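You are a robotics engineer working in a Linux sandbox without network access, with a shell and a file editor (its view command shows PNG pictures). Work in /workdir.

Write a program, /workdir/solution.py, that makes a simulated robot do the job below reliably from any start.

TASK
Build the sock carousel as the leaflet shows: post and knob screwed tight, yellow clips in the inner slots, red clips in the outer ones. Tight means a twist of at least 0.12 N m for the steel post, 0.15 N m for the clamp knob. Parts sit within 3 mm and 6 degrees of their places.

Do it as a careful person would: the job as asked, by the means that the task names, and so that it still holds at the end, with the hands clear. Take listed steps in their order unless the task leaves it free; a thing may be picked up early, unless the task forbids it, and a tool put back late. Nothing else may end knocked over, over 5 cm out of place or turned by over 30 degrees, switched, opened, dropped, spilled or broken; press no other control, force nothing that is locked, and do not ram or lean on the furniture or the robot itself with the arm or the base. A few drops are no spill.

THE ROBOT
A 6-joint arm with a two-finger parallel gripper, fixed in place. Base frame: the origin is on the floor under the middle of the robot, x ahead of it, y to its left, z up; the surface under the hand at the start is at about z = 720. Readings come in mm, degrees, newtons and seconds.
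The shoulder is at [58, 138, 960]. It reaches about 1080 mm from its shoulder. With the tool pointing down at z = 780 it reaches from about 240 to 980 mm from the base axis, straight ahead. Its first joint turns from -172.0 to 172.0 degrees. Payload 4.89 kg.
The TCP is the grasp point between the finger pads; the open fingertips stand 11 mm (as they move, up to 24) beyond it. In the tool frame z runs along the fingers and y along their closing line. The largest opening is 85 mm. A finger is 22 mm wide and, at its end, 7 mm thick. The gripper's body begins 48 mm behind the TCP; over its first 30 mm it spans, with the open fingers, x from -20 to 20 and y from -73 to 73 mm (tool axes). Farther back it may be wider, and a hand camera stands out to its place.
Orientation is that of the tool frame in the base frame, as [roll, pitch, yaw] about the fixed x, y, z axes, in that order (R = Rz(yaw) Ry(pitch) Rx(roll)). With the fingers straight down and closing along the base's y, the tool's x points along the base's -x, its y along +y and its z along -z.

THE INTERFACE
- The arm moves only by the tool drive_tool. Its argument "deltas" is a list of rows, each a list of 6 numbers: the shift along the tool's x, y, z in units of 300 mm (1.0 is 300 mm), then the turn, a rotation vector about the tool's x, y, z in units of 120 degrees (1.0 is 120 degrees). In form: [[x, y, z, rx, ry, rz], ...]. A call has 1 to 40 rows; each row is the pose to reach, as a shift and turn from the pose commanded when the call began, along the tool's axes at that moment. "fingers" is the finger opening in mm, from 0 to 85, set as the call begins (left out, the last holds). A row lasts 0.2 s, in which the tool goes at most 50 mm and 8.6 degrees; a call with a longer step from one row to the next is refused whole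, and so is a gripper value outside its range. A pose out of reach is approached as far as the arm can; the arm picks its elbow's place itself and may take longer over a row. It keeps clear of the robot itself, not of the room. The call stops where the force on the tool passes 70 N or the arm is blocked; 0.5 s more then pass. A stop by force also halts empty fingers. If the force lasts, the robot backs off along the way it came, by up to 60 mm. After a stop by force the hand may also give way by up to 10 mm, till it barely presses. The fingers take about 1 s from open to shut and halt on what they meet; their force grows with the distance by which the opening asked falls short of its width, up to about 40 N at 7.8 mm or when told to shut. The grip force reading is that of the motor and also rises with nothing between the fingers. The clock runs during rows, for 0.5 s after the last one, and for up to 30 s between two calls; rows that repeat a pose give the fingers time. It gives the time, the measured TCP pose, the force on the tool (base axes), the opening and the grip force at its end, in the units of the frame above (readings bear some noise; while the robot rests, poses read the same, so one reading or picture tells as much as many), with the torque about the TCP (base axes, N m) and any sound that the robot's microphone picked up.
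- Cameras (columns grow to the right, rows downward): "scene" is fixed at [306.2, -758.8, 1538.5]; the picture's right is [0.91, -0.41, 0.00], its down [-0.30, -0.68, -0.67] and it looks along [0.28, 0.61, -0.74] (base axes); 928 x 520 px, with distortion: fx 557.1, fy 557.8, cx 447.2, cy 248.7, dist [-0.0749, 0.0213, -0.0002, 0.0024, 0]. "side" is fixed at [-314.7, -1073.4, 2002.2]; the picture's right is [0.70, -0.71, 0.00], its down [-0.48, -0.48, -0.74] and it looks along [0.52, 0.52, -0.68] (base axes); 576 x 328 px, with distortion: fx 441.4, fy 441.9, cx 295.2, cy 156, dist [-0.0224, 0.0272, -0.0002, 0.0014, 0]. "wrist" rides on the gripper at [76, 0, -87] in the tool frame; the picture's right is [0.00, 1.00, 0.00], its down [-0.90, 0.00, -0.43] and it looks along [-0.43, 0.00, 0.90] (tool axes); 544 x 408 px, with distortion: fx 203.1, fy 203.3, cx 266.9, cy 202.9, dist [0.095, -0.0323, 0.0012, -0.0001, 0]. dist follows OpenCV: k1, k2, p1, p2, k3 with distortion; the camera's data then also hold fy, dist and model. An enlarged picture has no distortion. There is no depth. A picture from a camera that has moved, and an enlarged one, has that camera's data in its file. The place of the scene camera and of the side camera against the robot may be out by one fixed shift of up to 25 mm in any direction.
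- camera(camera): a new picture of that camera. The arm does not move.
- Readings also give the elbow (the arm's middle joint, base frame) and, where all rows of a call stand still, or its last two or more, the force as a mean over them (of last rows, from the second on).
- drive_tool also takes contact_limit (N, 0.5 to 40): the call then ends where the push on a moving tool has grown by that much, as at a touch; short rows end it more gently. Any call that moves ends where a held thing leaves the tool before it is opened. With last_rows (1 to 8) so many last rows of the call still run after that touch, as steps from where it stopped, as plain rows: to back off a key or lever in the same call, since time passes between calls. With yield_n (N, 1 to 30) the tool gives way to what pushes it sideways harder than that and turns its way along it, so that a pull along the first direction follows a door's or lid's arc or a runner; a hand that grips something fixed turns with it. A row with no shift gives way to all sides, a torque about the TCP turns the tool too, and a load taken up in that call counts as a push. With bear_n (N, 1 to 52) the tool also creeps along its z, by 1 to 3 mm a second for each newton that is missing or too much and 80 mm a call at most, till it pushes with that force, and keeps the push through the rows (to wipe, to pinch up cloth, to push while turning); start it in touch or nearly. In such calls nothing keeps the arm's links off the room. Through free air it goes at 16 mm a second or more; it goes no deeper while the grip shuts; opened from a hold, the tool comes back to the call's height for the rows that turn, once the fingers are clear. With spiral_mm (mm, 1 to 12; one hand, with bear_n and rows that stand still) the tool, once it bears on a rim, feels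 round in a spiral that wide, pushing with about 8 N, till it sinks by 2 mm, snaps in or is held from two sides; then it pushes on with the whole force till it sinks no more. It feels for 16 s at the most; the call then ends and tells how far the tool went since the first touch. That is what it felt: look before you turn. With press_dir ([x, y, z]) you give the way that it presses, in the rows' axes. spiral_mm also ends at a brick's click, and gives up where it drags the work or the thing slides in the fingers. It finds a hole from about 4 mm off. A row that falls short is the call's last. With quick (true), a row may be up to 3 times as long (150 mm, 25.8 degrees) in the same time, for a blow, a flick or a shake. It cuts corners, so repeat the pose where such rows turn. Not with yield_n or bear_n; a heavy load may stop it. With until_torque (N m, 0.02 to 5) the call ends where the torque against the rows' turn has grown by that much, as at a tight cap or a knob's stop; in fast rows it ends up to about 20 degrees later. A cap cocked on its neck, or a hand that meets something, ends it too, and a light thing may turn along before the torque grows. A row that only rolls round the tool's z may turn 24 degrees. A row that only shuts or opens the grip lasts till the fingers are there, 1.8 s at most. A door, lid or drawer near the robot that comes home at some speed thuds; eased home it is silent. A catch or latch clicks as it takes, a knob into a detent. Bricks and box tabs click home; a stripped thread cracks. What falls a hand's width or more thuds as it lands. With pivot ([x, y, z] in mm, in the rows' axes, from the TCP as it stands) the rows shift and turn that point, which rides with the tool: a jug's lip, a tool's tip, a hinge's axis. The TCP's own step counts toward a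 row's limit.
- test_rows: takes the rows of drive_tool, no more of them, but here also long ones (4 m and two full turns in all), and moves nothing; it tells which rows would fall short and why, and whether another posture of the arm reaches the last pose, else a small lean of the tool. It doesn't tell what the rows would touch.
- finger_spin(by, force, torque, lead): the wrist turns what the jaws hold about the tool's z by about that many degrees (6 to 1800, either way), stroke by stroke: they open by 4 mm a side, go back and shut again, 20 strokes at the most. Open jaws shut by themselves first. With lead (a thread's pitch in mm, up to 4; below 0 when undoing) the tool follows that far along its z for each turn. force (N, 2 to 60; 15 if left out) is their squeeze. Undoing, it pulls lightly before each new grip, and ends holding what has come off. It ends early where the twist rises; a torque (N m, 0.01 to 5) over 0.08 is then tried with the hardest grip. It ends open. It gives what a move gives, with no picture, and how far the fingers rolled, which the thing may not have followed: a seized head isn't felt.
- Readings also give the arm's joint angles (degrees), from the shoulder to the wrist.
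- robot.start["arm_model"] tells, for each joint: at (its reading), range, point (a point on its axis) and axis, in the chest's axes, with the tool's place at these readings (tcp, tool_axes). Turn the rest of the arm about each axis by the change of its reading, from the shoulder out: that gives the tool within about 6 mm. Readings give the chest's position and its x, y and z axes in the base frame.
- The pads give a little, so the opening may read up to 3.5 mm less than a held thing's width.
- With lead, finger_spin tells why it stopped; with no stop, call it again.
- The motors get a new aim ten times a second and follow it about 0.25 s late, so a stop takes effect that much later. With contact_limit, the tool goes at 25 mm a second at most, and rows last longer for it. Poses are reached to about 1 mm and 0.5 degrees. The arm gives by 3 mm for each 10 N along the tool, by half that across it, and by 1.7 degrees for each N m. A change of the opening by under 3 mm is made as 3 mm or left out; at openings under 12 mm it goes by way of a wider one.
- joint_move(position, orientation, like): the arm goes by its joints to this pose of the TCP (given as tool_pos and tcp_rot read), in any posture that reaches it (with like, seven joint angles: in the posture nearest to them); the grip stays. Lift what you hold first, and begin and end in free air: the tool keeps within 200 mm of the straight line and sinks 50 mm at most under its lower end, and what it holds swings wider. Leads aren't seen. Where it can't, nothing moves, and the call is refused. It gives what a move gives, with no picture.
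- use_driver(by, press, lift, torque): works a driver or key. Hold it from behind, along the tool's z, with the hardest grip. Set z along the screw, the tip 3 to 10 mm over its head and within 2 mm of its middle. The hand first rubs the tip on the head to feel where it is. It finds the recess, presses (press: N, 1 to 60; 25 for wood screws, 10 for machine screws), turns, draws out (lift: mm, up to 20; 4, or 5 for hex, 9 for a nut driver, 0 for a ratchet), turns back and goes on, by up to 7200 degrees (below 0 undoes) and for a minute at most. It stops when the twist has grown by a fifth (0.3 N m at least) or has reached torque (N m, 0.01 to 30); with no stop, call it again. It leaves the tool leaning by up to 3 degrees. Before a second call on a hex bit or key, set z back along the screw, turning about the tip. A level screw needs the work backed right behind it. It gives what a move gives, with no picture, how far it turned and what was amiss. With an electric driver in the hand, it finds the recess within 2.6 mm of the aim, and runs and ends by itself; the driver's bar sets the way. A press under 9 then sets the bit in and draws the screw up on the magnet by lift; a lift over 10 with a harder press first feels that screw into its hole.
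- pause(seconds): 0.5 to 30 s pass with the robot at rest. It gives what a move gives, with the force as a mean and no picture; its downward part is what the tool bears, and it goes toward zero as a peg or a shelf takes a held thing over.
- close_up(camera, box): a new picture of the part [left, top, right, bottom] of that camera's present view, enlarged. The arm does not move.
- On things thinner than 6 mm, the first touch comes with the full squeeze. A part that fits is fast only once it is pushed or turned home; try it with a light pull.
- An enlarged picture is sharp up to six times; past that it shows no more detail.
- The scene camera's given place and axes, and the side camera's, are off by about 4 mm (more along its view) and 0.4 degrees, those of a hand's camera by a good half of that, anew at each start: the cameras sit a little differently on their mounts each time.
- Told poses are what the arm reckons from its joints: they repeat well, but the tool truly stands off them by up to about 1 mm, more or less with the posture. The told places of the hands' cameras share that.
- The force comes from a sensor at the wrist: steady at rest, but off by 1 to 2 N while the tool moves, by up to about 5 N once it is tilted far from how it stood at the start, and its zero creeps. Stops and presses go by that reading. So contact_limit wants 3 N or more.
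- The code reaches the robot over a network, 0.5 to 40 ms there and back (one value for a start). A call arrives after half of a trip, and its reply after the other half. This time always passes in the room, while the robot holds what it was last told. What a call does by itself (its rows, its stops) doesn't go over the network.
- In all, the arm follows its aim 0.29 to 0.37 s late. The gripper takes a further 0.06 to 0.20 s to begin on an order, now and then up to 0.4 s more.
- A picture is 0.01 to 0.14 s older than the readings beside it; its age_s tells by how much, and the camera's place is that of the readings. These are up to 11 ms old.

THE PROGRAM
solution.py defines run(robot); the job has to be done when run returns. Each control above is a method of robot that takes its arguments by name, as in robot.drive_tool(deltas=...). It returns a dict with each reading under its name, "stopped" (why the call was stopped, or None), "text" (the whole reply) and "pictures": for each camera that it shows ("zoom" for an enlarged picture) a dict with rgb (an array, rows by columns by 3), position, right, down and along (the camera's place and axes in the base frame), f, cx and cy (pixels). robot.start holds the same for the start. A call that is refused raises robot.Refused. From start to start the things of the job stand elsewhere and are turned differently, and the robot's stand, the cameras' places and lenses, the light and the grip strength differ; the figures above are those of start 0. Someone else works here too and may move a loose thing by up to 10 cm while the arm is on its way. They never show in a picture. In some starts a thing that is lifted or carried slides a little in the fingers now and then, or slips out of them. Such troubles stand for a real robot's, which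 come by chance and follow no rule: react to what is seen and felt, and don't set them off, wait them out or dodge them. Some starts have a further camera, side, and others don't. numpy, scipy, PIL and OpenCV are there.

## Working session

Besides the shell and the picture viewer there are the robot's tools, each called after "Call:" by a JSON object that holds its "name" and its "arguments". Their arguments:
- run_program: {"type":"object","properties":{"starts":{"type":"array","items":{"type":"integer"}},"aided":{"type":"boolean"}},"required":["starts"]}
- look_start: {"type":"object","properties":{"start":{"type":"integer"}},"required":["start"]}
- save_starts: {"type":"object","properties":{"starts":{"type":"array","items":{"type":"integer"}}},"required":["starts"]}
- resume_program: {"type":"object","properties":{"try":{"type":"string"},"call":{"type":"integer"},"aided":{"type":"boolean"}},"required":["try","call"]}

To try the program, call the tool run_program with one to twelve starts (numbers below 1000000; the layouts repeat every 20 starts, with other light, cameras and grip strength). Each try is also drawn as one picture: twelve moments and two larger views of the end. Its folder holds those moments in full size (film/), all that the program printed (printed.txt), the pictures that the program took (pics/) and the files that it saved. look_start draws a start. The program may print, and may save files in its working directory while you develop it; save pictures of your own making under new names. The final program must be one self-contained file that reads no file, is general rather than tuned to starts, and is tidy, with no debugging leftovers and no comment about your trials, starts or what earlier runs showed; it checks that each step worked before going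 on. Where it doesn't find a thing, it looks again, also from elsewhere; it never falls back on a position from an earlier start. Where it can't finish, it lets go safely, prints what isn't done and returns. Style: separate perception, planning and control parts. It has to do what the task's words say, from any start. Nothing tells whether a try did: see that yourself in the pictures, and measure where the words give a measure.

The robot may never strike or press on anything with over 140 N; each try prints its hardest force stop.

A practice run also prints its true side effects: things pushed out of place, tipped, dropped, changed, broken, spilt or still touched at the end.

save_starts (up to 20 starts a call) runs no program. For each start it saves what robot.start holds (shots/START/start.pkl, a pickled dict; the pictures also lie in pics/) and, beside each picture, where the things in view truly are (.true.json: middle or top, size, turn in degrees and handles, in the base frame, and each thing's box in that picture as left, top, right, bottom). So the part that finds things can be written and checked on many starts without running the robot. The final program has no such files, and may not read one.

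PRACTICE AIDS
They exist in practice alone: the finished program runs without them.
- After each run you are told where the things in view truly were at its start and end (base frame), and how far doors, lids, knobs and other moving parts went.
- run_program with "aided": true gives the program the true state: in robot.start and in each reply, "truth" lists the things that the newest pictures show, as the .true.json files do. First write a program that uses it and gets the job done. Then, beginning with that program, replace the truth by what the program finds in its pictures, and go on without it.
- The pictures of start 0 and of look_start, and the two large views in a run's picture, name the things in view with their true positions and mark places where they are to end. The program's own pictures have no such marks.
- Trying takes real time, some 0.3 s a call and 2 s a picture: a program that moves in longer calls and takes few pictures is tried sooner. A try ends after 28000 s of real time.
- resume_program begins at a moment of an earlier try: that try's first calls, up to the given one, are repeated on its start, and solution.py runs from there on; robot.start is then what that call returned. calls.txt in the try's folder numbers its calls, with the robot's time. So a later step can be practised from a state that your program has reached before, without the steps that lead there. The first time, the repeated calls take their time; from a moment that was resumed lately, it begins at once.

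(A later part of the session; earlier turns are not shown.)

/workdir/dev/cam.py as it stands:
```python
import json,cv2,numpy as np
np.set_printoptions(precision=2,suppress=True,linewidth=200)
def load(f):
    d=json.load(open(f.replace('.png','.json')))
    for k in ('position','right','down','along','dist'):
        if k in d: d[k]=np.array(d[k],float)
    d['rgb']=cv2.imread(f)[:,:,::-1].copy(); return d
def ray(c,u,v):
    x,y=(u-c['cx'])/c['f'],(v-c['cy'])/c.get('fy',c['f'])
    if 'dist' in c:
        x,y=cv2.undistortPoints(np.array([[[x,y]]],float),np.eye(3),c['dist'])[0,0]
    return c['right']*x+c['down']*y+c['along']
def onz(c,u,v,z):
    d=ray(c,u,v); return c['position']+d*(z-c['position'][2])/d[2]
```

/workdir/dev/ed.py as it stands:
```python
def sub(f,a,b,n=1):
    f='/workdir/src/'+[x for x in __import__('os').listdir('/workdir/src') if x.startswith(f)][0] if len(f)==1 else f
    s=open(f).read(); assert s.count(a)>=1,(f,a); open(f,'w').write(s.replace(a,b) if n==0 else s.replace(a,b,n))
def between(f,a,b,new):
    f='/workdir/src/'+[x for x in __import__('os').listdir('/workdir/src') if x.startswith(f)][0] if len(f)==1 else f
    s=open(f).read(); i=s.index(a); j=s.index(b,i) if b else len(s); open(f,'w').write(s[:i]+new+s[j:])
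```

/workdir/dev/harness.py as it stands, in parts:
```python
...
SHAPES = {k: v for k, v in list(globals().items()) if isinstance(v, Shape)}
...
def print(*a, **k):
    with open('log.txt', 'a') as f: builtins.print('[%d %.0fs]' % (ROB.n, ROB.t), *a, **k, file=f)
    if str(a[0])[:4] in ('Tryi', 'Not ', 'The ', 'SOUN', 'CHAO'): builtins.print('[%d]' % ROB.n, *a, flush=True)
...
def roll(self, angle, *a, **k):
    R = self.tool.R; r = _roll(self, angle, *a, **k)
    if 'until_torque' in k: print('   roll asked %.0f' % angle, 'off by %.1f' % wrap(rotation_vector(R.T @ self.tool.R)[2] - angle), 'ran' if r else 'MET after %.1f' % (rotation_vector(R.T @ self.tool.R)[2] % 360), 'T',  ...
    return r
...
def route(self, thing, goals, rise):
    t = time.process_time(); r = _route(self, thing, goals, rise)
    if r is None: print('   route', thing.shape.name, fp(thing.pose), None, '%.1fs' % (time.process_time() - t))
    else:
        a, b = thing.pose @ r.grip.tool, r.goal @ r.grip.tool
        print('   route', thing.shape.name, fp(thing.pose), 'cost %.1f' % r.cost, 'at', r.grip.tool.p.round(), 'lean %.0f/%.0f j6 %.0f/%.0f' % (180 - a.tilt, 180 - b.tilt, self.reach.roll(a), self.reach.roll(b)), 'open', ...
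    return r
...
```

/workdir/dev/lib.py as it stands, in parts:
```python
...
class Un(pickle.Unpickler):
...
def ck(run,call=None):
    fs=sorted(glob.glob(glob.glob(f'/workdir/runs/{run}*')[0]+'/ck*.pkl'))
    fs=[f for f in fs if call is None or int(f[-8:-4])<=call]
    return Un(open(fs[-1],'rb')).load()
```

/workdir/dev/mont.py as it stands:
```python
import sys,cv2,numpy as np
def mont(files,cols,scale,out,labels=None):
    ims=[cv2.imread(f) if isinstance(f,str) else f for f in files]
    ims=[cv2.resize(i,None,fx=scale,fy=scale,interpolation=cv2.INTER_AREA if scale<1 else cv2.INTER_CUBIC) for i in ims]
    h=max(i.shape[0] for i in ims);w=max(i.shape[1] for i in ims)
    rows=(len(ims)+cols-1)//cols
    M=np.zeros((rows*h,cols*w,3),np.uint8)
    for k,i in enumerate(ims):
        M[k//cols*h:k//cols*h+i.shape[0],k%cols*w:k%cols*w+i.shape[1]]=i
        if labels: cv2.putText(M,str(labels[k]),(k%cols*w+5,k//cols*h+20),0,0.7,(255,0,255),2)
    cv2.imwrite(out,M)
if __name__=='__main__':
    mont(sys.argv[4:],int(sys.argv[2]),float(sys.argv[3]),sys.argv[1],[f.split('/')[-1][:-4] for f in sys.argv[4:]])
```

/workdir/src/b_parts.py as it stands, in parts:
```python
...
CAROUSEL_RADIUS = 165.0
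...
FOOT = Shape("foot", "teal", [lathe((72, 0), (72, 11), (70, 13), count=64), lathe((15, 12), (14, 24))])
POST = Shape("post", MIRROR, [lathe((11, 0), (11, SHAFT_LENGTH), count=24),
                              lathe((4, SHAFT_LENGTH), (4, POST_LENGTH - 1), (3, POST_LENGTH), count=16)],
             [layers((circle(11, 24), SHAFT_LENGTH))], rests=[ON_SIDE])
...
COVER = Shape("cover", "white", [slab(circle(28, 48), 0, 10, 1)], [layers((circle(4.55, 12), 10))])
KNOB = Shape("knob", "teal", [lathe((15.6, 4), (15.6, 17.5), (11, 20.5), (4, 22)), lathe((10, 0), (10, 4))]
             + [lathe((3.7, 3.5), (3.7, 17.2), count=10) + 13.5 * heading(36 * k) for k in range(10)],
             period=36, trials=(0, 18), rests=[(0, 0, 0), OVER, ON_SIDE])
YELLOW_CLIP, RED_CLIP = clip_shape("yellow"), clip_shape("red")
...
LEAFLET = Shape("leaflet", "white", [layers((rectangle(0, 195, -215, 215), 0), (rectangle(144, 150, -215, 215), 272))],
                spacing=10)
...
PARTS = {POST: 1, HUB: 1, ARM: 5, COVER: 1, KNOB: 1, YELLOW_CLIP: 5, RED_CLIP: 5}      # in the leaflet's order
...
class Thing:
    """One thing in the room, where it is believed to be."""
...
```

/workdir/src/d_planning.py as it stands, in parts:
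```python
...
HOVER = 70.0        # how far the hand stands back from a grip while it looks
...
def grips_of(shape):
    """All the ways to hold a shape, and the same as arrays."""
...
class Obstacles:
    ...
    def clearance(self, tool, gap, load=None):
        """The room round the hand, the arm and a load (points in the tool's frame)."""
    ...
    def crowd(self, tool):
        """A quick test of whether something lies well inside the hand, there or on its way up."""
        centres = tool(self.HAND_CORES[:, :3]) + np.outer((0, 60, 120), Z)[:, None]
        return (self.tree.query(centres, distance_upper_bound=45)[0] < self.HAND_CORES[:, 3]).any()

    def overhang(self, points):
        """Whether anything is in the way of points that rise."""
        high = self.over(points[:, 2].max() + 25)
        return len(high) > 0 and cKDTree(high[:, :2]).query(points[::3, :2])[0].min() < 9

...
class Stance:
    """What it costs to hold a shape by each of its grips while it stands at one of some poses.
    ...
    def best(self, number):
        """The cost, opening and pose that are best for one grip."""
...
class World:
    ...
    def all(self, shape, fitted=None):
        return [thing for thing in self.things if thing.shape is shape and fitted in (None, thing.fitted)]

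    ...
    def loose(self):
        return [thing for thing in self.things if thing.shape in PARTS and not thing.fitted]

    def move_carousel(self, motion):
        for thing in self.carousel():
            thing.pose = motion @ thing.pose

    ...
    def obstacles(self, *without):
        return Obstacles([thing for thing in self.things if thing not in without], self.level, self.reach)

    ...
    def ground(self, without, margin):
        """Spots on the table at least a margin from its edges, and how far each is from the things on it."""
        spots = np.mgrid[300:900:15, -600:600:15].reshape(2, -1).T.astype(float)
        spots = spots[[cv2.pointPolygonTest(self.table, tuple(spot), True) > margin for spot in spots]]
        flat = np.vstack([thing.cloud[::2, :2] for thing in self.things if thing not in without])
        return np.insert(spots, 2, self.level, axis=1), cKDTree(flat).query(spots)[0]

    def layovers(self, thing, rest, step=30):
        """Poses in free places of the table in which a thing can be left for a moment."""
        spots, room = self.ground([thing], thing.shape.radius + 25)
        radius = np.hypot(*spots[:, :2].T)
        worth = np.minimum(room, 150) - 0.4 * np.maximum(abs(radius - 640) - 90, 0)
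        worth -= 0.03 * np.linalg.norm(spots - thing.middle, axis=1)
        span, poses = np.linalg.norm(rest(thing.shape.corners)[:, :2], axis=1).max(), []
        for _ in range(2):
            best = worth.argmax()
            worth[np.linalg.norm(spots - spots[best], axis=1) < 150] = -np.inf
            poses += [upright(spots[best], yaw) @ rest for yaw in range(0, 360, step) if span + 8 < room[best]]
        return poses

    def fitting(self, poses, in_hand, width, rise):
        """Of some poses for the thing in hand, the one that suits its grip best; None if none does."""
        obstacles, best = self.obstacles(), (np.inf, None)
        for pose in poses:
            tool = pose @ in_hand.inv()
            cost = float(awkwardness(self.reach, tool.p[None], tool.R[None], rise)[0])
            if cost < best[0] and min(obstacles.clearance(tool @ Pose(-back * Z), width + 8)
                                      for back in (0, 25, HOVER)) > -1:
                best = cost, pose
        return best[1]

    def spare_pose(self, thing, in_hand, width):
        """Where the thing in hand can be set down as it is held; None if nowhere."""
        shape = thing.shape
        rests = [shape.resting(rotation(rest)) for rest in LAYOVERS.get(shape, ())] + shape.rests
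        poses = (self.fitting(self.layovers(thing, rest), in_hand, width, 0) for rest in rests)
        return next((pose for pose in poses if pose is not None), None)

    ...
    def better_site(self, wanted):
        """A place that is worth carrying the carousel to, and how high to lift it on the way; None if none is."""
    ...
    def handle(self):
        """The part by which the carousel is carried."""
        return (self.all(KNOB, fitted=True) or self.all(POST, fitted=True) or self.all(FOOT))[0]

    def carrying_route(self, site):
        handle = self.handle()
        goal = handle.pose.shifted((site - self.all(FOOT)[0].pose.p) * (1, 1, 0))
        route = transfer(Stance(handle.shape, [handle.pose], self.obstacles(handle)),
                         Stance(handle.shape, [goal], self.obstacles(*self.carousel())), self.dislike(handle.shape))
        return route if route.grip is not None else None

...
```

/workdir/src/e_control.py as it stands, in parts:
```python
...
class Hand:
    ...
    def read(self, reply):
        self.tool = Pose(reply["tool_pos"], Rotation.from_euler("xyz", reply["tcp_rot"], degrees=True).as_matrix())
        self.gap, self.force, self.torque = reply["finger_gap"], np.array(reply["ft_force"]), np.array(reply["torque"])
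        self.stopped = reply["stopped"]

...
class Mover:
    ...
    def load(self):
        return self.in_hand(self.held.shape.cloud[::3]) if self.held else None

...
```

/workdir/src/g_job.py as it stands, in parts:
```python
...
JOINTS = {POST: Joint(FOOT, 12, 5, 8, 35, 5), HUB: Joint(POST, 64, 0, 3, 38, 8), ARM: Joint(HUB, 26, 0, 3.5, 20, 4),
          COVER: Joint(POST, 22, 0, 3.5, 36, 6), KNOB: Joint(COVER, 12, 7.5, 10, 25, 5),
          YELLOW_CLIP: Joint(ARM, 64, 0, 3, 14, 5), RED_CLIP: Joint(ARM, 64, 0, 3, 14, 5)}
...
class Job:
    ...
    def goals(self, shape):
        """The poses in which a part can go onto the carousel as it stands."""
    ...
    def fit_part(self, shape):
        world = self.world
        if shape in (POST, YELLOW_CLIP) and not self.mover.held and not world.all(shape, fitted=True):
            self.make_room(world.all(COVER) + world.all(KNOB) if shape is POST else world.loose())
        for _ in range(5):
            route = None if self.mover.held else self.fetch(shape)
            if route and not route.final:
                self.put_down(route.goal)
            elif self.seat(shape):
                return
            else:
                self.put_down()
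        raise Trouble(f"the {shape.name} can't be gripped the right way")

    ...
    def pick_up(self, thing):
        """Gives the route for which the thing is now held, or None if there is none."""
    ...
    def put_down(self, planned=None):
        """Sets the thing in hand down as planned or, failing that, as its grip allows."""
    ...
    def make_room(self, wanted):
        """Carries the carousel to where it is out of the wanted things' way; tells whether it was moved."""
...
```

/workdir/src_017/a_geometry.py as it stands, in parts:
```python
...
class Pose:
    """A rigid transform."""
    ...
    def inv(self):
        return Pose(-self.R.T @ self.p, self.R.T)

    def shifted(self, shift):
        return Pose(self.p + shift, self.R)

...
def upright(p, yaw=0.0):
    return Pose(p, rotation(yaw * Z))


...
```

Call:
{"name": "run_program", "arguments": {"starts": [0,1,2,3,4,5,6,7,8,9]}}

```text
start 0: the program ran to its end; ended at 52 s after 19 calls; force stops 0; side effects: none; picture: runs/018_start0/film.png
truly, at the start (base frame, mm): carousel foot middle [673.0, -218.0, 738.0], turned -30.0 degrees; pocketed hub middle [440.0, -103.0, 736.0], turned -111.0 degrees; white carousel arm middle [385.0, 173.0, 726.0], turned 72.0 degrees; white carousel arm middle [481.0, 233.0, 739.0], turned -69.0 degrees; white carousel arm middle [740.0, 27.0, 726.0], turned 95.0 degrees; white carousel arm middle [615.0, 39.0, 726.0], turned 17.0 degrees; white carousel arm middle [586.0, 303.0, 730.0], turned 108.0 degrees; round hub cover middle [421.0, 17.0, 725.0], turned 33.0 degrees; yellow sock clip middle [464.0, -382.0, 764.0], turned -90.0 degrees; yellow sock clip middle [514.0, -382.0, 764.0], turned -90.0 degrees; yellow sock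 clip middle [564.0, -382.0, 764.0], turned -90.0 degrees; yellow sock clip middle [614.0, -382.0, 764.0], turned -90.0 degrees; yellow sock clip middle [664.0, -382.0, 764.0], turned -90.0 degrees; red sock clip middle [409.0, -458.0, 764.0], turned -91.0 degrees; red sock clip middle [459.0, -459.0, 764.0], turned -91.0 degrees; red sock clip middle [509.0, -460.0, 764.0], turned -91.0 degrees
truly, at the end (base frame, mm): carousel foot middle [673.0, -218.0, 738.0], turned -30.0 degrees; pocketed hub middle [440.0, -103.0, 736.0], turned -111.0 degrees; white carousel arm middle [385.0, 173.0, 726.0], turned 72.0 degrees; white carousel arm middle [481.0, 233.0, 739.0], turned -69.0 degrees; white carousel arm middle [740.0, 27.0, 726.0], turned 95.0 degrees; white carousel arm middle [615.0, 39.0, 726.0], turned 17.0 degrees; white carousel arm middle [586.0, 303.0, 730.0], turned 108.0 degrees; round hub cover middle [421.0, 17.0, 725.0], turned 33.0 degrees; yellow sock clip middle [464.0, -382.0, 764.0], turned -90.0 degrees; yellow sock clip middle [514.0, -382.0, 764.0], turned -90.0 degrees; yellow sock clip middle [564.0, -382.0, 764.0], turned -90.0 degrees; yellow sock clip middle [614.0, -382.0, 764.0], turned -90.0 degrees; yellow sock clip middle [664.0, -382.0, 764.0], turned -90.0 degrees; red sock clip middle [409.0, -458.0, 764.0], turned -91.0 degrees; red sock clip middle [459.0, -459.0, 764.0], turned -91.0 degrees; red sock clip middle [509.0, -460.0, 764.0], turned -91.0 degrees
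[19] The carousel is built.

start 1: the program ran to its end; ended at 87 s after 33 calls; force stops 0; side effects: none; picture: runs/018_start1/film.png
truly, at the start (base frame, mm): carousel foot middle [861.0, -129.0, 738.0], turned -79.0 degrees; pocketed hub middle [701.0, -94.0, 736.0], turned 54.0 degrees; white carousel arm middle [628.0, 335.0, 730.0], turned 80.0 degrees; white carousel arm middle [674.0, 175.0, 743.0], turned -118.0 degrees; white carousel arm middle [797.0, 21.0, 726.0], turned -177.0 degrees; white carousel arm middle [770.0, 186.0, 742.0], turned -108.0 degrees; white carousel arm middle [1021.0, 114.0, 726.0], turned -156.0 degrees; round hub cover middle [607.0, -309.0, 725.0], turned 54.0 degrees; yellow sock clip middle [691.0, -274.0, 764.0], turned -98.0 degrees; yellow sock clip middle [741.0, -281.0, 764.0], turned -98.0 degrees; yellow sock clip middle [790.0, -288.0, 764.0], turned -98.0 degrees; yellow sock clip middle [840.0, -295.0, 764.0], turned -98.0 degrees; yellow sock clip middle [889.0, -302.0, 764.0], turned -98.0 degrees; red sock clip middle [598.0, -429.0, 764.0], turned -81.0 degrees; red sock clip middle [647.0, -422.0, 764.0], turned -81.0 degrees; red sock clip middle [697.0, -414.0, 764.0], turned -81.0 degrees
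truly, at the end (base frame, mm): carousel foot middle [861.0, -129.0, 738.0], turned -79.0 degrees; pocketed hub middle [701.0, -94.0, 736.0], turned 54.0 degrees; white carousel arm middle [628.0, 335.0, 730.0], turned 80.0 degrees; white carousel arm middle [674.0, 175.0, 743.0], turned -118.0 degrees; white carousel arm middle [797.0, 21.0, 726.0], turned -177.0 degrees; white carousel arm middle [770.0, 186.0, 742.0], turned -108.0 degrees; white carousel arm middle [1021.0, 114.0, 726.0], turned -156.0 degrees; round hub cover middle [607.0, -309.0, 725.0], turned 54.0 degrees; yellow sock clip middle [691.0, -274.0, 764.0], turned -98.0 degrees; yellow sock clip middle [741.0, -281.0, 764.0], turned -98.0 degrees; yellow sock clip middle [790.0, -288.0, 764.0], turned -98.0 degrees; yellow sock clip middle [840.0, -295.0, 764.0], turned -98.0 degrees; yellow sock clip middle [889.0, -302.0, 764.0], turned -98.0 degrees; red sock clip middle [598.0, -429.0, 764.0], turned -81.0 degrees; red sock clip middle [647.0, -422.0, 764.0], turned -81.0 degrees; red sock clip middle [697.0, -414.0, 764.0], turned -81.0 degrees
[33] The carousel is built.

start 2: the program ran to its end; ended at 52 s after 19 calls; force stops 0; side effects: none; picture: runs/018_start2/film.png
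truly, at the start (base frame, mm): carousel foot middle [623.0, -214.0, 738.0], turned 88.0 degrees; pocketed hub middle [472.0, -125.0, 736.0], turned -127.0 degrees; white carousel arm middle [431.0, 194.0, 753.0], turned -47.0 degrees; white carousel arm middle [829.0, 114.0, 726.0], turned 117.0 degrees; white carousel arm middle [723.0, -45.0, 726.0], turned -104.0 degrees; white carousel arm middle [594.0, 240.0, 736.0], turned 120.0 degrees; white carousel arm middle [598.0, -33.0, 726.0], turned -42.0 degrees; round hub cover middle [791.0, -243.0, 725.0], turned -123.0 degrees; yellow sock clip middle [433.0, -336.0, 764.0], turned -102.0 degrees; yellow sock clip middle [482.0, -347.0, 764.0], turned -102.0 degrees; yellow sock clip middle [531.0, -357.0, 764.0], turned -102.0 degrees; yellow sock clip middle [580.0, -367.0, 764.0], turned -102.0 degrees; yellow sock clip middle [629.0, -377.0, 764.0], turned -102.0 degrees; red sock clip middle [504.0, -450.0, 764.0], turned -92.0 degrees; red sock clip middle [554.0, -452.0, 764.0], turned -92.0 degrees; red sock clip middle [604.0, -454.0, 764.0], turned -92.0 degrees
truly, at the end (base frame, mm): carousel foot middle [623.0, -214.0, 738.0], turned 88.0 degrees; pocketed hub middle [472.0, -125.0, 736.0], turned -127.0 degrees; white carousel arm middle [431.0, 194.0, 753.0], turned -47.0 degrees; white carousel arm middle [829.0, 114.0, 726.0], turned 117.0 degrees; white carousel arm middle [723.0, -45.0, 726.0], turned -104.0 degrees; white carousel arm middle [594.0, 240.0, 736.0], turned 120.0 degrees; white carousel arm middle [598.0, -33.0, 726.0], turned -42.0 degrees; round hub cover middle [791.0, -243.0, 725.0], turned -123.0 degrees; yellow sock clip middle [433.0, -336.0, 764.0], turned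 -102.0 degrees; yellow sock clip middle [482.0, -347.0, 764.0], turned -102.0 degrees; yellow sock clip middle [531.0, -357.0, 764.0], turned -102.0 degrees; yellow sock clip middle [580.0, -367.0, 764.0], turned -102.0 degrees; yellow sock clip middle [629.0, -377.0, 764.0], turned -102.0 degrees; red sock clip middle [504.0, -450.0, 764.0], turned -92.0 degrees; red sock clip middle [554.0, -452.0, 764.0], turned -92.0 degrees; red sock clip middle [604.0, -454.0, 764.0], turned -92.0 degrees
[19] The carousel is built.

start 3: the program ran to its end; ended at 53 s after 21 calls; force stops 0; side effects: none; picture: runs/018_start3/film.png
truly, at the start (base frame, mm): carousel foot middle [680.0, -99.0, 738.0], turned -117.0 degrees; pocketed hub middle [590.0, 61.0, 736.0], turned -150.0 degrees; white carousel arm middle [462.0, 203.0, 726.0], turned 76.0 degrees; white carousel arm middle [566.0, 314.0, 742.0], turned 102.0 degrees; white carousel arm middle [680.0, 328.0, 735.0], turned 77.0 degrees; white carousel arm middle [761.0, 113.0, 726.0], turned 167.0 degrees; white carousel arm middle [759.0, 317.0, 736.0], turned 118.0 degrees; round hub cover middle [695.0, -247.0, 725.0], turned -11.0 degrees; yellow sock clip middle [544.0, -321.0, 764.0], turned -92.0 degrees; yellow sock clip middle [594.0, -323.0, 764.0], turned -92.0 degrees; yellow sock clip middle [644.0, -325.0, 764.0], turned -92.0 degrees; yellow sock clip middle [694.0, -326.0, 764.0], turned -92.0 degrees; yellow sock clip middle [744.0, -328.0, 764.0], turned -92.0 degrees; red sock clip middle [595.0, -412.0, 764.0], turned -89.0 degrees; red sock clip middle [645.0, -412.0, 764.0], turned -89.0 degrees; red sock clip middle [695.0, -411.0, 764.0], turned -89.0 degrees
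truly, at the end (base frame, mm): carousel foot middle [680.0, -99.0, 738.0], turned -117.0 degrees; pocketed hub middle [590.0, 61.0, 736.0], turned -150.0 degrees; white carousel arm middle [462.0, 203.0, 726.0], turned 76.0 degrees; white carousel arm middle [566.0, 314.0, 742.0], turned 102.0 degrees; white carousel arm middle [680.0, 328.0, 735.0], turned 77.0 degrees; white carousel arm middle [761.0, 113.0, 726.0], turned 167.0 degrees; white carousel arm middle [759.0, 317.0, 736.0], turned 118.0 degrees; round hub cover middle [695.0, -247.0, 725.0], turned -11.0 degrees; yellow sock clip middle [544.0, -321.0, 764.0], turned -92.0 degrees; yellow sock clip middle [594.0, -323.0, 764.0], turned -92.0 degrees; yellow sock clip middle [644.0, -325.0, 764.0], turned -92.0 degrees; yellow sock clip middle [694.0, -326.0, 764.0], turned -92.0 degrees; yellow sock clip middle [744.0, -328.0, 764.0], turned -92.0 degrees; red sock clip middle [595.0, -412.0, 764.0], turned -89.0 degrees; red sock clip middle [645.0, -412.0, 764.0], turned -89.0 degrees; red sock clip middle [695.0, -411.0, 764.0], turned -89.0 degrees
[21] The carousel is built.

start 4: the program ran to its end; ended at 58 s after 21 calls; force stops 0; side effects: none; picture: runs/018_start4/film.png
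truly, at the start (base frame, mm): carousel foot middle [758.0, -163.0, 738.0], turned 66.0 degrees; pocketed hub middle [577.0, 103.0, 736.0], turned 80.0 degrees; white carousel arm middle [563.0, 9.0, 726.0], turned 2.0 degrees; white carousel arm middle [741.0, 6.0, 726.0], turned -10.0 degrees; white carousel arm middle [764.0, 279.0, 742.0], turned -82.0 degrees; white carousel arm middle [539.0, 274.0, 741.0], turned 69.0 degrees; white carousel arm middle [870.0, 127.0, 726.0], turned 85.0 degrees; round hub cover middle [608.0, -209.0, 725.0], turned -11.0 degrees; yellow sock clip middle [571.0, -335.0, 764.0], turned -88.0 degrees; yellow sock clip middle [621.0, -333.0, 764.0], turned -88.0 degrees; yellow sock clip middle [671.0, -331.0, 764.0], turned -88.0 degrees; yellow sock clip middle [721.0, -329.0, 764.0], turned -88.0 degrees; yellow sock clip middle [771.0, -327.0, 764.0], turned -88.0 degrees; red sock clip middle [569.0, -400.0, 764.0], turned -91.0 degrees; red sock clip middle [619.0, -401.0, 764.0], turned -91.0 degrees; red sock clip middle [669.0, -402.0, 764.0], turned -91.0 degrees
truly, at the end (base frame, mm): carousel foot middle [758.0, -163.0, 738.0], turned 66.0 degrees; pocketed hub middle [577.0, 103.0, 736.0], turned 80.0 degrees; white carousel arm middle [563.0, 9.0, 726.0], turned 2.0 degrees; white carousel arm middle [741.0, 6.0, 726.0], turned -10.0 degrees; white carousel arm middle [764.0, 279.0, 742.0], turned -82.0 degrees; white carousel arm middle [539.0, 274.0, 741.0], turned 69.0 degrees; white carousel arm middle [870.0, 127.0, 726.0], turned 85.0 degrees; round hub cover middle [608.0, -209.0, 725.0], turned -11.0 degrees; yellow sock clip middle [571.0, -335.0, 764.0], turned -88.0 degrees; yellow sock clip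 middle [621.0, -333.0, 764.0], turned -88.0 degrees; yellow sock clip middle [671.0, -331.0, 764.0], turned -88.0 degrees; yellow sock clip middle [721.0, -329.0, 764.0], turned -88.0 degrees; yellow sock clip middle [771.0, -327.0, 764.0], turned -88.0 degrees; red sock clip middle [569.0, -400.0, 764.0], turned -91.0 degrees; red sock clip middle [619.0, -401.0, 764.0], turned -91.0 degrees; red sock clip middle [669.0, -402.0, 764.0], turned -91.0 degrees
[21] The carousel is built.

start 5: the program ran to its end; ended at 86 s after 33 calls; force stops 0; side effects: none; picture: runs/018_start5/film.png
truly, at the start (base frame, mm): carousel foot middle [907.0, -211.0, 738.0], turned 127.0 degrees; pocketed hub middle [725.0, -2.0, 736.0], turned -96.0 degrees; white carousel arm middle [677.0, 151.0, 742.0], turned -80.0 degrees; white carousel arm middle [730.0, 160.0, 742.0], turned -80.0 degrees; white carousel arm middle [934.0, -21.0, 726.0], turned -162.0 degrees; white carousel arm middle [823.0, 209.0, 741.0], turned -96.0 degrees; white carousel arm middle [989.0, 218.0, 726.0], turned 47.0 degrees; round hub cover middle [986.0, -359.0, 725.0], turned -174.0 degrees; yellow sock clip middle [592.0, -356.0, 764.0], turned -94.0 degrees; yellow sock clip middle [642.0, -360.0, 764.0], turned -94.0 degrees; yellow sock clip middle [692.0, -364.0, 764.0], turned -94.0 degrees; yellow sock clip middle [742.0, -368.0, 764.0], turned -94.0 degrees; yellow sock clip middle [792.0, -372.0, 764.0], turned -94.0 degrees; red sock clip middle [594.0, -459.0, 764.0], turned -86.0 degrees; red sock clip middle [644.0, -456.0, 764.0], turned -86.0 degrees; red sock clip middle [694.0, -453.0, 764.0], turned -86.0 degrees
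truly, at the end (base frame, mm): carousel foot middle [907.0, -211.0, 738.0], turned 127.0 degrees; pocketed hub middle [725.0, -2.0, 736.0], turned -96.0 degrees; white carousel arm middle [677.0, 151.0, 742.0], turned -80.0 degrees; white carousel arm middle [730.0, 160.0, 742.0], turned -80.0 degrees; white carousel arm middle [934.0, -21.0, 726.0], turned -162.0 degrees; white carousel arm middle [823.0, 209.0, 741.0], turned -96.0 degrees; white carousel arm middle [989.0, 218.0, 726.0], turned 47.0 degrees; round hub cover middle [986.0, -359.0, 725.0], turned -174.0 degrees; yellow sock clip middle [592.0, -356.0, 764.0], turned -94.0 degrees; yellow sock clip middle [642.0, -360.0, 764.0], turned -94.0 degrees; yellow sock clip middle [692.0, -364.0, 764.0], turned -94.0 degrees; yellow sock clip middle [742.0, -368.0, 764.0], turned -94.0 degrees; yellow sock clip middle [792.0, -372.0, 764.0], turned -94.0 degrees; red sock clip middle [594.0, -459.0, 764.0], turned -86.0 degrees; red sock clip middle [644.0, -456.0, 764.0], turned -86.0 degrees; red sock clip middle [694.0, -453.0, 764.0], turned -86.0 degrees
[33] The carousel is built.

start 6: the program ran to its end; ended at 54 s after 21 calls; force stops 0; side effects: none; picture: runs/018_start6/film.png
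truly, at the start (base frame, mm): carousel foot middle [888.0, -176.0, 738.0], turned -21.0 degrees; pocketed hub middle [770.0, -330.0, 736.0], turned -174.0 degrees; white carousel arm middle [589.0, 108.0, 740.0], turned 66.0 degrees; white carousel arm middle [675.0, 191.0, 741.0], turned -103.0 degrees; white carousel arm middle [771.0, 224.0, 740.0], turned -76.0 degrees; white carousel arm middle [923.0, 27.0, 726.0], turned 102.0 degrees; white carousel arm middle [891.0, 195.0, 726.0], turned -67.0 degrees; round hub cover middle [618.0, -97.0, 725.0], turned 73.0 degrees; yellow sock clip middle [644.0, -433.0, 764.0], turned -90.0 degrees; yellow sock clip middle [694.0, -432.0, 764.0], turned -90.0 degrees; yellow sock clip middle [744.0, -432.0, 764.0], turned -90.0 degrees; yellow sock clip middle [794.0, -431.0, 764.0], turned -90.0 degrees; yellow sock clip middle [844.0, -431.0, 764.0], turned -90.0 degrees; red sock clip middle [593.0, -504.0, 764.0], turned -90.0 degrees; red sock clip middle [643.0, -504.0, 764.0], turned -90.0 degrees; red sock clip middle [693.0, -505.0, 764.0], turned -90.0 degrees
truly, at the end (base frame, mm): carousel foot middle [888.0, -176.0, 738.0], turned -21.0 degrees; pocketed hub middle [770.0, -330.0, 736.0], turned -174.0 degrees; white carousel arm middle [589.0, 108.0, 740.0], turned 66.0 degrees; white carousel arm middle [675.0, 191.0, 741.0], turned -103.0 degrees; white carousel arm middle [771.0, 224.0, 740.0], turned -76.0 degrees; white carousel arm middle [923.0, 27.0, 726.0], turned 102.0 degrees; white carousel arm middle [891.0, 195.0, 726.0], turned -67.0 degrees; round hub cover middle [618.0, -97.0, 725.0], turned 73.0 degrees; yellow sock clip middle [644.0, -433.0, 764.0], turned -90.0 degrees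; yellow sock clip middle [694.0, -432.0, 764.0], turned -90.0 degrees; yellow sock clip middle [744.0, -432.0, 764.0], turned -90.0 degrees; yellow sock clip middle [794.0, -431.0, 764.0], turned -90.0 degrees; yellow sock clip middle [844.0, -431.0, 764.0], turned -90.0 degrees; red sock clip middle [593.0, -504.0, 764.0], turned -90.0 degrees; red sock clip middle [643.0, -504.0, 764.0], turned -90.0 degrees; red sock clip middle [693.0, -505.0, 764.0], turned -90.0 degrees
[21] The carousel is built.

start 7: the program ran to its end; ended at 54 s after 21 calls; force stops 0; side effects: none; picture: runs/018_start7/film.png
truly, at the start (base frame, mm): carousel foot middle [691.0, -170.0, 738.0], turned 81.0 degrees; pocketed hub middle [711.0, -30.0, 736.0], turned 159.0 degrees; white carousel arm middle [589.0, 36.0, 738.0], turned -93.0 degrees; white carousel arm middle [468.0, 114.0, 742.0], turned -87.0 degrees; white carousel arm middle [389.0, 58.0, 736.0], turned 126.0 degrees; white carousel arm middle [510.0, -84.0, 726.0], turned -68.0 degrees; white carousel arm middle [771.0, 202.0, 726.0], turned -53.0 degrees; round hub cover middle [685.0, -375.0, 725.0], turned -11.0 degrees; yellow sock clip middle [398.0, -351.0, 764.0], turned -90.0 degrees; yellow sock clip middle [448.0, -351.0, 764.0], turned -90.0 degrees; yellow sock clip middle [498.0, -351.0, 764.0], turned -90.0 degrees; yellow sock clip middle [548.0, -352.0, 764.0], turned -90.0 degrees; yellow sock clip middle [598.0, -352.0, 764.0], turned -90.0 degrees; red sock clip middle [516.0, -460.0, 764.0], turned -87.0 degrees; red sock clip middle [566.0, -457.0, 764.0], turned -87.0 degrees; red sock clip middle [616.0, -454.0, 764.0], turned -87.0 degrees
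truly, at the end (base frame, mm): carousel foot middle [691.0, -170.0, 738.0], turned 81.0 degrees; pocketed hub middle [711.0, -30.0, 736.0], turned 159.0 degrees; white carousel arm middle [589.0, 36.0, 738.0], turned -93.0 degrees; white carousel arm middle [468.0, 114.0, 742.0], turned -87.0 degrees; white carousel arm middle [389.0, 58.0, 736.0], turned 126.0 degrees; white carousel arm middle [510.0, -84.0, 726.0], turned -68.0 degrees; white carousel arm middle [771.0, 202.0, 726.0], turned -53.0 degrees; round hub cover middle [685.0, -375.0, 725.0], turned -11.0 degrees; yellow sock clip middle [398.0, -351.0, 764.0], turned -90.0 degrees; yellow sock clip middle [448.0, -351.0, 764.0], turned -90.0 degrees; yellow sock clip middle [498.0, -351.0, 764.0], turned -90.0 degrees; yellow sock clip middle [548.0, -352.0, 764.0], turned -90.0 degrees; yellow sock clip middle [598.0, -352.0, 764.0], turned -90.0 degrees; red sock clip middle [516.0, -460.0, 764.0], turned -87.0 degrees; red sock clip middle [566.0, -457.0, 764.0], turned -87.0 degrees; red sock clip middle [616.0, -454.0, 764.0], turned -87.0 degrees
[21] The carousel is built.

start 8: the program ran to its end; ended at 51 s after 21 calls; force stops 0; side effects: none; picture: runs/018_start8/film.png
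truly, at the start (base frame, mm): carousel foot middle [704.0, -154.0, 738.0], turned 71.0 degrees; pocketed hub middle [652.0, 21.0, 736.0], turned 56.0 degrees; white carousel arm middle [565.0, 271.0, 743.0], turned 112.0 degrees; white carousel arm middle [451.0, 188.0, 726.0], turned -97.0 degrees; white carousel arm middle [671.0, 257.0, 737.0], turned -101.0 degrees; white carousel arm middle [786.0, 49.0, 726.0], turned -29.0 degrees; white carousel arm middle [837.0, 230.0, 726.0], turned -78.0 degrees; round hub cover middle [533.0, 9.0, 725.0], turned 90.0 degrees; yellow sock clip middle [443.0, -325.0, 764.0], turned -88.0 degrees; yellow sock clip middle [493.0, -324.0, 764.0], turned -88.0 degrees; yellow sock clip middle [543.0, -322.0, 764.0], turned -88.0 degrees; yellow sock clip middle [593.0, -321.0, 764.0], turned -88.0 degrees; yellow sock clip middle [643.0, -319.0, 764.0], turned -88.0 degrees; red sock clip middle [533.0, -409.0, 764.0], turned -84.0 degrees; red sock clip middle [583.0, -404.0, 764.0], turned -84.0 degrees; red sock clip middle [633.0, -399.0, 764.0], turned -84.0 degrees
truly, at the end (base frame, mm): carousel foot middle [704.0, -154.0, 738.0], turned 71.0 degrees; pocketed hub middle [652.0, 21.0, 736.0], turned 56.0 degrees; white carousel arm middle [565.0, 271.0, 743.0], turned 112.0 degrees; white carousel arm middle [451.0, 188.0, 726.0], turned -97.0 degrees; white carousel arm middle [671.0, 257.0, 737.0], turned -101.0 degrees; white carousel arm middle [786.0, 49.0, 726.0], turned -29.0 degrees; white carousel arm middle [837.0, 230.0, 726.0], turned -78.0 degrees; round hub cover middle [533.0, 9.0, 725.0], turned 90.0 degrees; yellow sock clip middle [443.0, -325.0, 764.0], turned -88.0 degrees; yellow sock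 clip middle [493.0, -324.0, 764.0], turned -88.0 degrees; yellow sock clip middle [543.0, -322.0, 764.0], turned -88.0 degrees; yellow sock clip middle [593.0, -321.0, 764.0], turned -88.0 degrees; yellow sock clip middle [643.0, -319.0, 764.0], turned -88.0 degrees; red sock clip middle [533.0, -409.0, 764.0], turned -84.0 degrees; red sock clip middle [583.0, -404.0, 764.0], turned -84.0 degrees; red sock clip middle [633.0, -399.0, 764.0], turned -84.0 degrees
[21] The carousel is built.

start 9: the program ran to its end; ended at 53 s after 21 calls; force stops 0; side effects: none; picture: runs/018_start9/film.png
truly, at the start (base frame, mm): carousel foot middle [764.0, -248.0, 738.0], turned 43.0 degrees; pocketed hub middle [577.0, -113.0, 736.0], turned 65.0 degrees; white carousel arm middle [771.0, -32.0, 726.0], turned 15.0 degrees; white carousel arm middle [580.0, -8.0, 726.0], turned 159.0 degrees; white carousel arm middle [894.0, 2.0, 726.0], turned -91.0 degrees; white carousel arm middle [592.0, 284.0, 726.0], turned -72.0 degrees; white carousel arm middle [832.0, 204.0, 738.0], turned 179.0 degrees; round hub cover middle [546.0, -403.0, 725.0], turned 92.0 degrees; yellow sock clip middle [624.0, -410.0, 764.0], turned -97.0 degrees; yellow sock clip middle [674.0, -416.0, 764.0], turned -97.0 degrees; yellow sock clip middle [723.0, -422.0, 764.0], turned -97.0 degrees; yellow sock clip middle [773.0, -428.0, 764.0], turned -97.0 degrees; yellow sock clip middle [822.0, -435.0, 764.0], turned -97.0 degrees; red sock clip middle [576.0, -513.0, 764.0], turned -91.0 degrees; red sock clip middle [626.0, -513.0, 764.0], turned -91.0 degrees; red sock clip middle [676.0, -513.0, 764.0], turned -91.0 degrees
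truly, at the end (base frame, mm): carousel foot middle [764.0, -248.0, 738.0], turned 43.0 degrees; pocketed hub middle [577.0, -113.0, 736.0], turned 65.0 degrees; white carousel arm middle [771.0, -32.0, 726.0], turned 15.0 degrees; white carousel arm middle [580.0, -8.0, 726.0], turned 159.0 degrees; white carousel arm middle [894.0, 2.0, 726.0], turned -91.0 degrees; white carousel arm middle [592.0, 284.0, 726.0], turned -72.0 degrees; white carousel arm middle [832.0, 204.0, 738.0], turned 179.0 degrees; round hub cover middle [546.0, -403.0, 725.0], turned 92.0 degrees; yellow sock clip middle [624.0, -410.0, 764.0], turned -97.0 degrees; yellow sock clip middle [674.0, -416.0, 764.0], turned -97.0 degrees; yellow sock clip middle [723.0, -422.0, 764.0], turned -97.0 degrees; yellow sock clip middle [773.0, -428.0, 764.0], turned -97.0 degrees; yellow sock clip middle [822.0, -435.0, 764.0], turned -97.0 degrees; red sock clip middle [576.0, -513.0, 764.0], turned -91.0 degrees; red sock clip middle [626.0, -513.0, 764.0], turned -91.0 degrees; red sock clip middle [676.0, -513.0, 764.0], turned -91.0 degrees
[21] The carousel is built.
```

```bash
cd /workdir && cat > dev/t_plan.py <<'E'
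exec(open('/workdir/dev/lib.py').read())
# dry run of the planner with perfect execution, from the checkpoint after the survey
def dry(run):
    d=glob.glob(f'/workdir/runs/{run}')[0]; job=Un(open(sorted(glob.glob(d+'/ck*.pkl'))[1],'rb')).load(); w=job.world; out=[]; t0=time.time()
    def room(wanted):
        for m in range(3):
            site,over=w.better_site(wanted) or (None,0)
            r=None if site is None else w.carrying_route(site)
            if r is None: return m>0
            here=w.all(FOOT)[0].pose.p; out.append('CARRY[%s %.0f over %.0f r%.0f]'%(w.handle().shape.name,np.linalg.norm(site-here),over,np.hypot(*site[:2]))); w.move_carousel(Pose((site-here)*(1,1,0)))
        return True
    for sh,n in PARTS.items():
        if sh is POST: room(w.all(COVER)+w.all(KNOB))
        if sh is YELLOW_CLIP: room(w.loose())
        for k in range(n):
            done=False
            for attempt in range(5):
                foot=w.all(FOOT)[0].pose.p; loose=sorted(w.all(sh,False),key=lambda t:np.linalg.norm(t.middle-foot))
                for th in loose:
                    r=w.route(th,job.goals(sh),JOINTS[sh].rise)
                    if r: break
                if r is None:
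                    if room(loose): continue
                    break
                a,b=th.pose@r.grip.tool,r.goal@r.grip.tool
                if r.cost>5 or not r.final: out.append('%s(c%.0f l%.0f/%.0f%s)'%(sh.name[:3],r.cost,180-a.tilt,180-b.tilt,'' if r.final else ' VIA'))
                th.pose=r.goal
                if r.final: th.fitted=done=True; break
            if not done: out.append('FAIL '+sh.name); th.pose=job.goals(sh)[0]; th.fitted=True
    print(run,' '.join(out),'%.0fs'%(time.time()-t0),flush=True)
for r in sys.argv[1:]: dry(r)
E
(python3 dev/t_plan.py 018_start{0,1,2,3,4} > /tmp/p1 2>&1 &  python3 dev/t_plan.py 018_start{5,6,7,8,9} 017_start38 > /tmp/p2 2>&1; wait); cat /tmp/p1 /tmp/p2; grep -h stock runs/018_start[15]/log.txt | cut -c1-150
```

```text
018_start0 CARRY[foot 160 over 0 r648] 8s
018_start1 CARRY[foot 65 over 0 r828] arm(c9 l10/0) arm(c12 l11/0) CARRY[knob 64 over 0 r781] 6s
018_start2 CARRY[foot 625 over 41 r618] arm(c10 l22/60 VIA) arm(c12 l30/60) 6s
018_start3 CARRY[foot 113 over 0 r735] 5s
018_start4 CARRY[foot 625 over 42 r774] 5s
018_start5 CARRY[foot 130 over 0 r819] pos(c6 l30/30) arm(c5 l4/15) FAIL cover 5s
018_start6 CARRY[foot 55 over 0 r853] CARRY[knob 76 over 0 r777] 6s
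018_start7 CARRY[foot 50 over 0 r674] arm(c16 l43/60 VIA) arm(c12 l31/60 VIA) arm(c12 l30/60) arm(c11 l45/45) 7s
018_start8 arm(c14 l42/60 VIA) arm(c12 l30/60) CARRY[knob 80 over 0 r709] 7s
018_start9 CARRY[foot 83 over 0 r783] FAIL arm 6s
017_start38 CARRY[foot 116 over 0 r780] pos(c13 l45/45) arm(c7 l15/5) arm(c7 l31/30) arm(c10 l15/5) 6s
[12 19s]    stock True {'post': 1, 'hub': 1, 'arm': 5, 'cover': 1, 'knob': 1, 'yellow clip': 5, 'red clip': 5} 9.5s level 720.0
[20 44s]    stock False {'hub': 1, 'arm': 5, 'cover': 1, 'knob': 1, 'yellow clip': 5, 'red clip': 5} 9.0s level 719.7
[20 44s]    stock False {'hub': 1, 'arm': 5, 'cover': 1, 'knob': 1, 'yellow clip': 5, 'red clip': 5} 5.8s level 719.7
[32 80s]    stock True {'hub': 1, 'arm': 5, 'cover': 1, 'knob': 1, 'yellow clip': 5, 'red clip': 5, 'post': 1} 5.4s level 719.7
[12 18s]    stock False {'post': 1, 'hub': 1, 'arm': 5, 'cover': 1, 'knob': 1, 'yellow clip': 4, 'red clip': 5} 9.5s level 720.0
[20 42s]    stock False {'post': 1, 'hub': 1, 'arm': 5, 'cover': 1, 'knob': 1, 'yellow clip': 4, 'red clip': 5} 8.8s level 719.3
[20 42s]    stock False {'post': 1, 'hub': 1, 'arm': 5, 'cover': 1, 'knob': 1, 'yellow clip': 4, 'red clip': 5} 5.4s level 719.3
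[32 78s]    stock True {'post': 1, 'hub': 1, 'arm': 5, 'cover': 1, 'knob': 1, 'yellow clip': 5, 'red clip': 5} 7.3s level 719.3
```

```bash
cd /workdir && cat > /tmp/e2.py <<'E'
exec(open('dev/ed.py').read())
sub('d','''        spots, room = self.ground([thing], thing.shape.radius + 25)
''','''        spots, room = self.ground([thing], thing.shape.radius + 25)
        room = np.minimum(room, np.linalg.norm(spots - self.all(FOOT)[0].pose.p, axis=1) - CAROUSEL_RADIUS)
''')
sub('d','''    def fitting(self''','''    def overshadowed(self):
        """The parts that would be hard to get at once the arms are on."""
        return [thing for thing in self.all(COVER, fitted=False) + self.all(KNOB, fitted=False)
                if np.linalg.norm((thing.middle - self.all(FOOT)[0].middle)[:2]) < CAROUSEL_RADIUS + 30]

    def fitting(self''')
sub('g','''        if shape in (POST, YELLOW_CLIP) and not self.mover.held and not world.all(shape, fitted=True):
            self.make_room(world.all(COVER) + world.all(KNOB) if shape is POST else world.loose())
''','''        if shape is POST and not self.mover.held:
            self.make_room([])
            for thing in world.overshadowed():
                if self.pick_up(thing):
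                    self.put_down(world.spare_pose(thing, self.mover.in_hand, self.mover.grip.width))
''')
sub('dev/t_plan.py','''        if sh is POST: room(w.all(COVER)+w.all(KNOB))
        if sh is YELLOW_CLIP: room(w.loose())
''','''        if sh is POST:
            room([])
            for th in w.overshadowed():
                r=w.route(th,[upright(w.all(FOOT)[0].pose.p+190*Z,y) for y in range(0,360,36)],0); w.things.remove(th); p=r and w.spare_pose(th,r.grip.tool.inv(),r.grip.width); w.things.append(th)
                out.append('AWAY[%s %.0f -> %s]'%(th.shape.name,np.linalg.norm(th.middle-w.all(FOOT)[0].middle),p and p.p[:2].round()))
                if p: th.pose=p
''')
sub('dev/t_plan.py','''sorted(glob.glob(d+'/ck*.pkl'))[1],'rb')).load(); w=job.world;''','''sorted(glob.glob(d+'/ck*.pkl'))[1],'rb')).load(); w=job.world; globals()['JOB']=job;''')
sub('dev/t_plan.py','''out.append('FAIL '+sh.name);''','''out.append('FAIL '+sh.name+str(th.pose.p.round())+' t%.0f'%th.pose.tilt); pickle.dump(([(next(k for k,v in SHAPES.items() if v is t.shape),t.pose.p,t.pose.R,t.fitted) for t in w.things]),open('/tmp/fail_%s.pkl'%run,'wb'));''')
E
python3 /tmp/e2.py; (python3 dev/t_plan.py 018_start{0,1,2,3,4} > /tmp/p1 2>&1 &  python3 dev/t_plan.py 018_start{5,6,7,8,9} 017_start38 > /tmp/p2 2>&1; wait); cat /tmp/p1 /tmp/p2
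```

```text
018_start0 AWAY[knob 168 -> [ 375. -600.]] CARRY[knob 101 over 0 r656] 8s
018_start1 CARRY[foot 96 over 0 r800] AWAY[knob 161 -> [570.  15.]] arm(c7 l25/15) yel(c5 l10/10) CARRY[knob 166 over 0 r765] 7s
018_start2 AWAY[cover 169 -> [450. 420.]] AWAY[knob 142 -> [ 435. -600.]] arm(c10 l52/30 VIA) arm(c12 l30/60) yel(c8 l20/20) yel(c7 l10/10) CARRY[knob 100 over 0 r656] 7s
018_start3 AWAY[cover 148 -> [ 495. -570.]] AWAY[knob 186 -> [480. 495.]] 6s
018_start4 CARRY[foot 68 over 0 r715] AWAY[cover 130 -> [ 540. -570.]] 6s
018_start5 CARRY[foot 154 over 0 r789] AWAY[knob 191 -> [570.  45.]] pos(c6 l30/30) arm(c5 l19/30) FAIL cover[ 986. -358.  719.] t0 5s
018_start6 CARRY[foot 138 over 0 r771] AWAY[cover 156 -> [585. 390.]] AWAY[knob 156 -> [570. 270.]] 6s
018_start7 arm(c16 l43/60 VIA) arm(c11 l31/60 VIA) arm(c12 l30/60) arm(c12 l45/45) CARRY[post 74 over 0 r668] 9s
018_start8 arm(c13 l42/60 VIA) arm(c12 l30/60) yel(c7 l20/20) 6s
018_start9 CARRY[foot 84 over 0 r768] FAIL arm[906. 202. 714.] t176 6s
017_start38 CARRY[foot 116 over 0 r780] pos(c13 l45/45) arm(c7 l15/5) arm(c7 l31/30) arm(c10 l15/5) 6s
```

```bash
cd /workdir && cat > /tmp/t3.py <<'E'
exec(open('/workdir/dev/lib.py').read())
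def world(run):
    job=ck(run); w=job.world; w.things=[]
    for k,p,R,f in pickle.load(open('/tmp/fail_%s.pkl'%run,'rb')):
        t=Thing(SHAPES[k],Pose(p,R)); t.fitted=f; w.things.append(t)
    return job,w
job,w=world('018_start5')
th=w.all(COVER)[0]; ob=w.obstacles(th); print(w.all(FOOT)[0].pose.p, w.all(LEAFLET)[0].pose.p,w.all(LEAFLET)[0].pose.yaw, ob.overhang(th.cloud))
s=Stance(COVER,[th.pose],ob); G,dl=grips_of(COVER)
idx=np.argsort(s.bound.min(1)+dl); print((s.bound<np.inf).sum(),len(G))
for i in idx[:14]:
    tool=th.pose@G[i].tool; hover=tool@Pose(-HOVER*Z)
    print('%.1f'%s.bound[i,0],'lean %.0f'%(180-tool.tilt),'j6 %.0f'%w.reach.roll(tool),ob.crowd(tool),ob.crowd(hover),'shut %.1f'%ob.clearance(tool,56),[round(ob.clearance(tool@Pose(-b*Z),70),1) for b in (0,20,45,70)],[round(ob.clearance(e.shifted(r*Z),64)) for e in (tool,hover) for r in (45,90,135)],s.best(i)[0])
E
python3 /tmp/t3.py; grep -h "cover" runs/015_start5/log.txt | cut -c1-170 | head
```

```text
[ 780.   -120.    719.91] [1068.5  -37.5  719.3] 0.0 False
166 1536
2.8 lean 32 j6 -15 False False shut -3.6 [np.float64(-54.0), np.float64(-52.6), np.float64(-30.4), np.float64(-7.1)] [-27, 18, 30, 5, 23, 30] inf
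2.8 lean 32 j6 -0 False False shut -3.5 [np.float64(-52.5), np.float64(-56.4), np.float64(-35.0), np.float64(-12.6)] [-28, 17, 30, 6, 23, 30] inf
2.7 lean 32 j6 -15 False False shut -2.1 [np.float64(-54.4), np.float64(-52.0), np.float64(-28.7), np.float64(-6.0)] [-25, 20, 30, 5, 23, 30] inf
3.0 lean 24 j6 -15 False False shut -2.4 [np.float64(-34.8), np.float64(-22.6), np.float64(-1.1), np.float64(21.3)] [7, 30, 30, 30, 30, 30] inf
3.1 lean 32 j6 -15 False False shut -2.1 [np.float64(-55.0), np.float64(-52.8), np.float64(-31.4), np.float64(-8.0)] [-25, 20, 30, 10, 28, 30] inf
3.0 lean 24 j6 -0 False False shut -2.4 [np.float64(-37.9), np.float64(-23.7), np.float64(-3.0), np.float64(19.7)] [4, 30, 30, 30, 30, 30] inf
2.8 lean 32 j6 -0 False False shut -2.1 [np.float64(-53.9), np.float64(-55.1), np.float64(-33.5), np.float64(-11.0)] [-27, 18, 30, 5, 23, 30] inf
3.0 lean 32 j6 -15 False False shut -53.9 [np.float64(-53.9), np.float64(-51.4), np.float64(-28.9), np.float64(-4.5)] [-23, 22, 30, 9, 28, 30] inf
3.1 lean 32 j6 -15 False False shut -3.5 [np.float64(-54.2), np.float64(-53.2), np.float64(-32.9), np.float64(-9.6)] [-27, 18, 30, 11, 28, 30] inf
2.6 lean 24 j6 -16 False False shut -2.4 [np.float64(-37.0), np.float64(-23.8), np.float64(-1.2), np.float64(21.5)] [4, 30, 30, 24, 30, 30] inf
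3.1 lean 32 j6 -0 False False shut -2.1 [np.float64(-53.8), np.float64(-54.7), np.float64(-33.8), np.float64(-11.8)] [-27, 18, 30, 11, 28, 30] inf
3.1 lean 32 j6 -0 False False shut -55.7 [np.float64(-55.5), np.float64(-52.9), np.float64(-32.2), np.float64(-10.2)] [-25, 20, 30, 10, 28, 30] inf
2.7 lean 24 j6 -0 False False shut -2.4 [np.float64(-41.5), np.float64(-25.4), np.float64(-3.1), np.float64(19.7)] [2, 30, 30, 25, 30, 30] inf
3.2 lean 32 j6 -0 False False shut -3.5 [np.float64(-52.5), np.float64(-56.3), np.float64(-35.2), np.float64(-13.6)] [-28, 17, 30, 11, 28, 30] inf
[12 18s]    stock False {'leaflet': 1, 'tray': 1, 'rack': 2, 'stand': 1, 'post': 1, 'hub': 1, 'arm': 5, 'cover': 1, 'knob': 1, 'yellow clip': 4, 'red clip': 5} 10.0s corr
[20 43s]    stock False {'leaflet': 1, 'tray': 1, 'rack': 2, 'stand': 1, 'post': 1, 'hub': 1, 'arm': 5, 'cover': 1, 'knob': 1, 'yellow clip': 4, 'red clip': 5} 9.3s corr 
[20 43s]    stock False {'leaflet': 1, 'tray': 1, 'rack': 2, 'stand': 1, 'post': 1, 'hub': 1, 'arm': 5, 'cover': 1, 'knob': 1, 'yellow clip': 4, 'red clip': 5} 14.6s corr
[32 88s]    stock True {'leaflet': 1, 'tray': 1, 'rack': 2, 'stand': 1, 'post': 1, 'hub': 1, 'arm': 5, 'cover': 1, 'knob': 1, 'yellow clip': 5, 'red clip': 5} 19.0s corr 
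[168 371s] STEP fit the cover
[168 371s]    route cover [ 985.4 -357.7  719.3] yaw -0.2 tilt 0.0 None 0.2s
[191 410s]    stock True {'leaflet': 1, 'tray': 1, 'rack': 2, 'stand': 1, 'cover': 1, 'knob': 1, 'yellow clip': 5, 'red clip': 5} 6.5s corr [ 0.65 -0.21  2.29] [-0.12 -0.
[191 410s]    route cover [ 985.3 -357.9  719.3] yaw 0.8 tilt 0.1 cost 7.3 at [-2.  0. 24.] lean 24/24 j6 -31/16 open 70  0.1s
[193 422s]    sight cover sup 0.93 n233 moved [-0.5  -0.77 -0.29  0.02 -0.73 -0.  ] tries 1
[198 433s]    aim cover sup 0.77 n144 moved [-0.48  0.31  1.32 -0.29 -0.06  0.  ] tries 1
```

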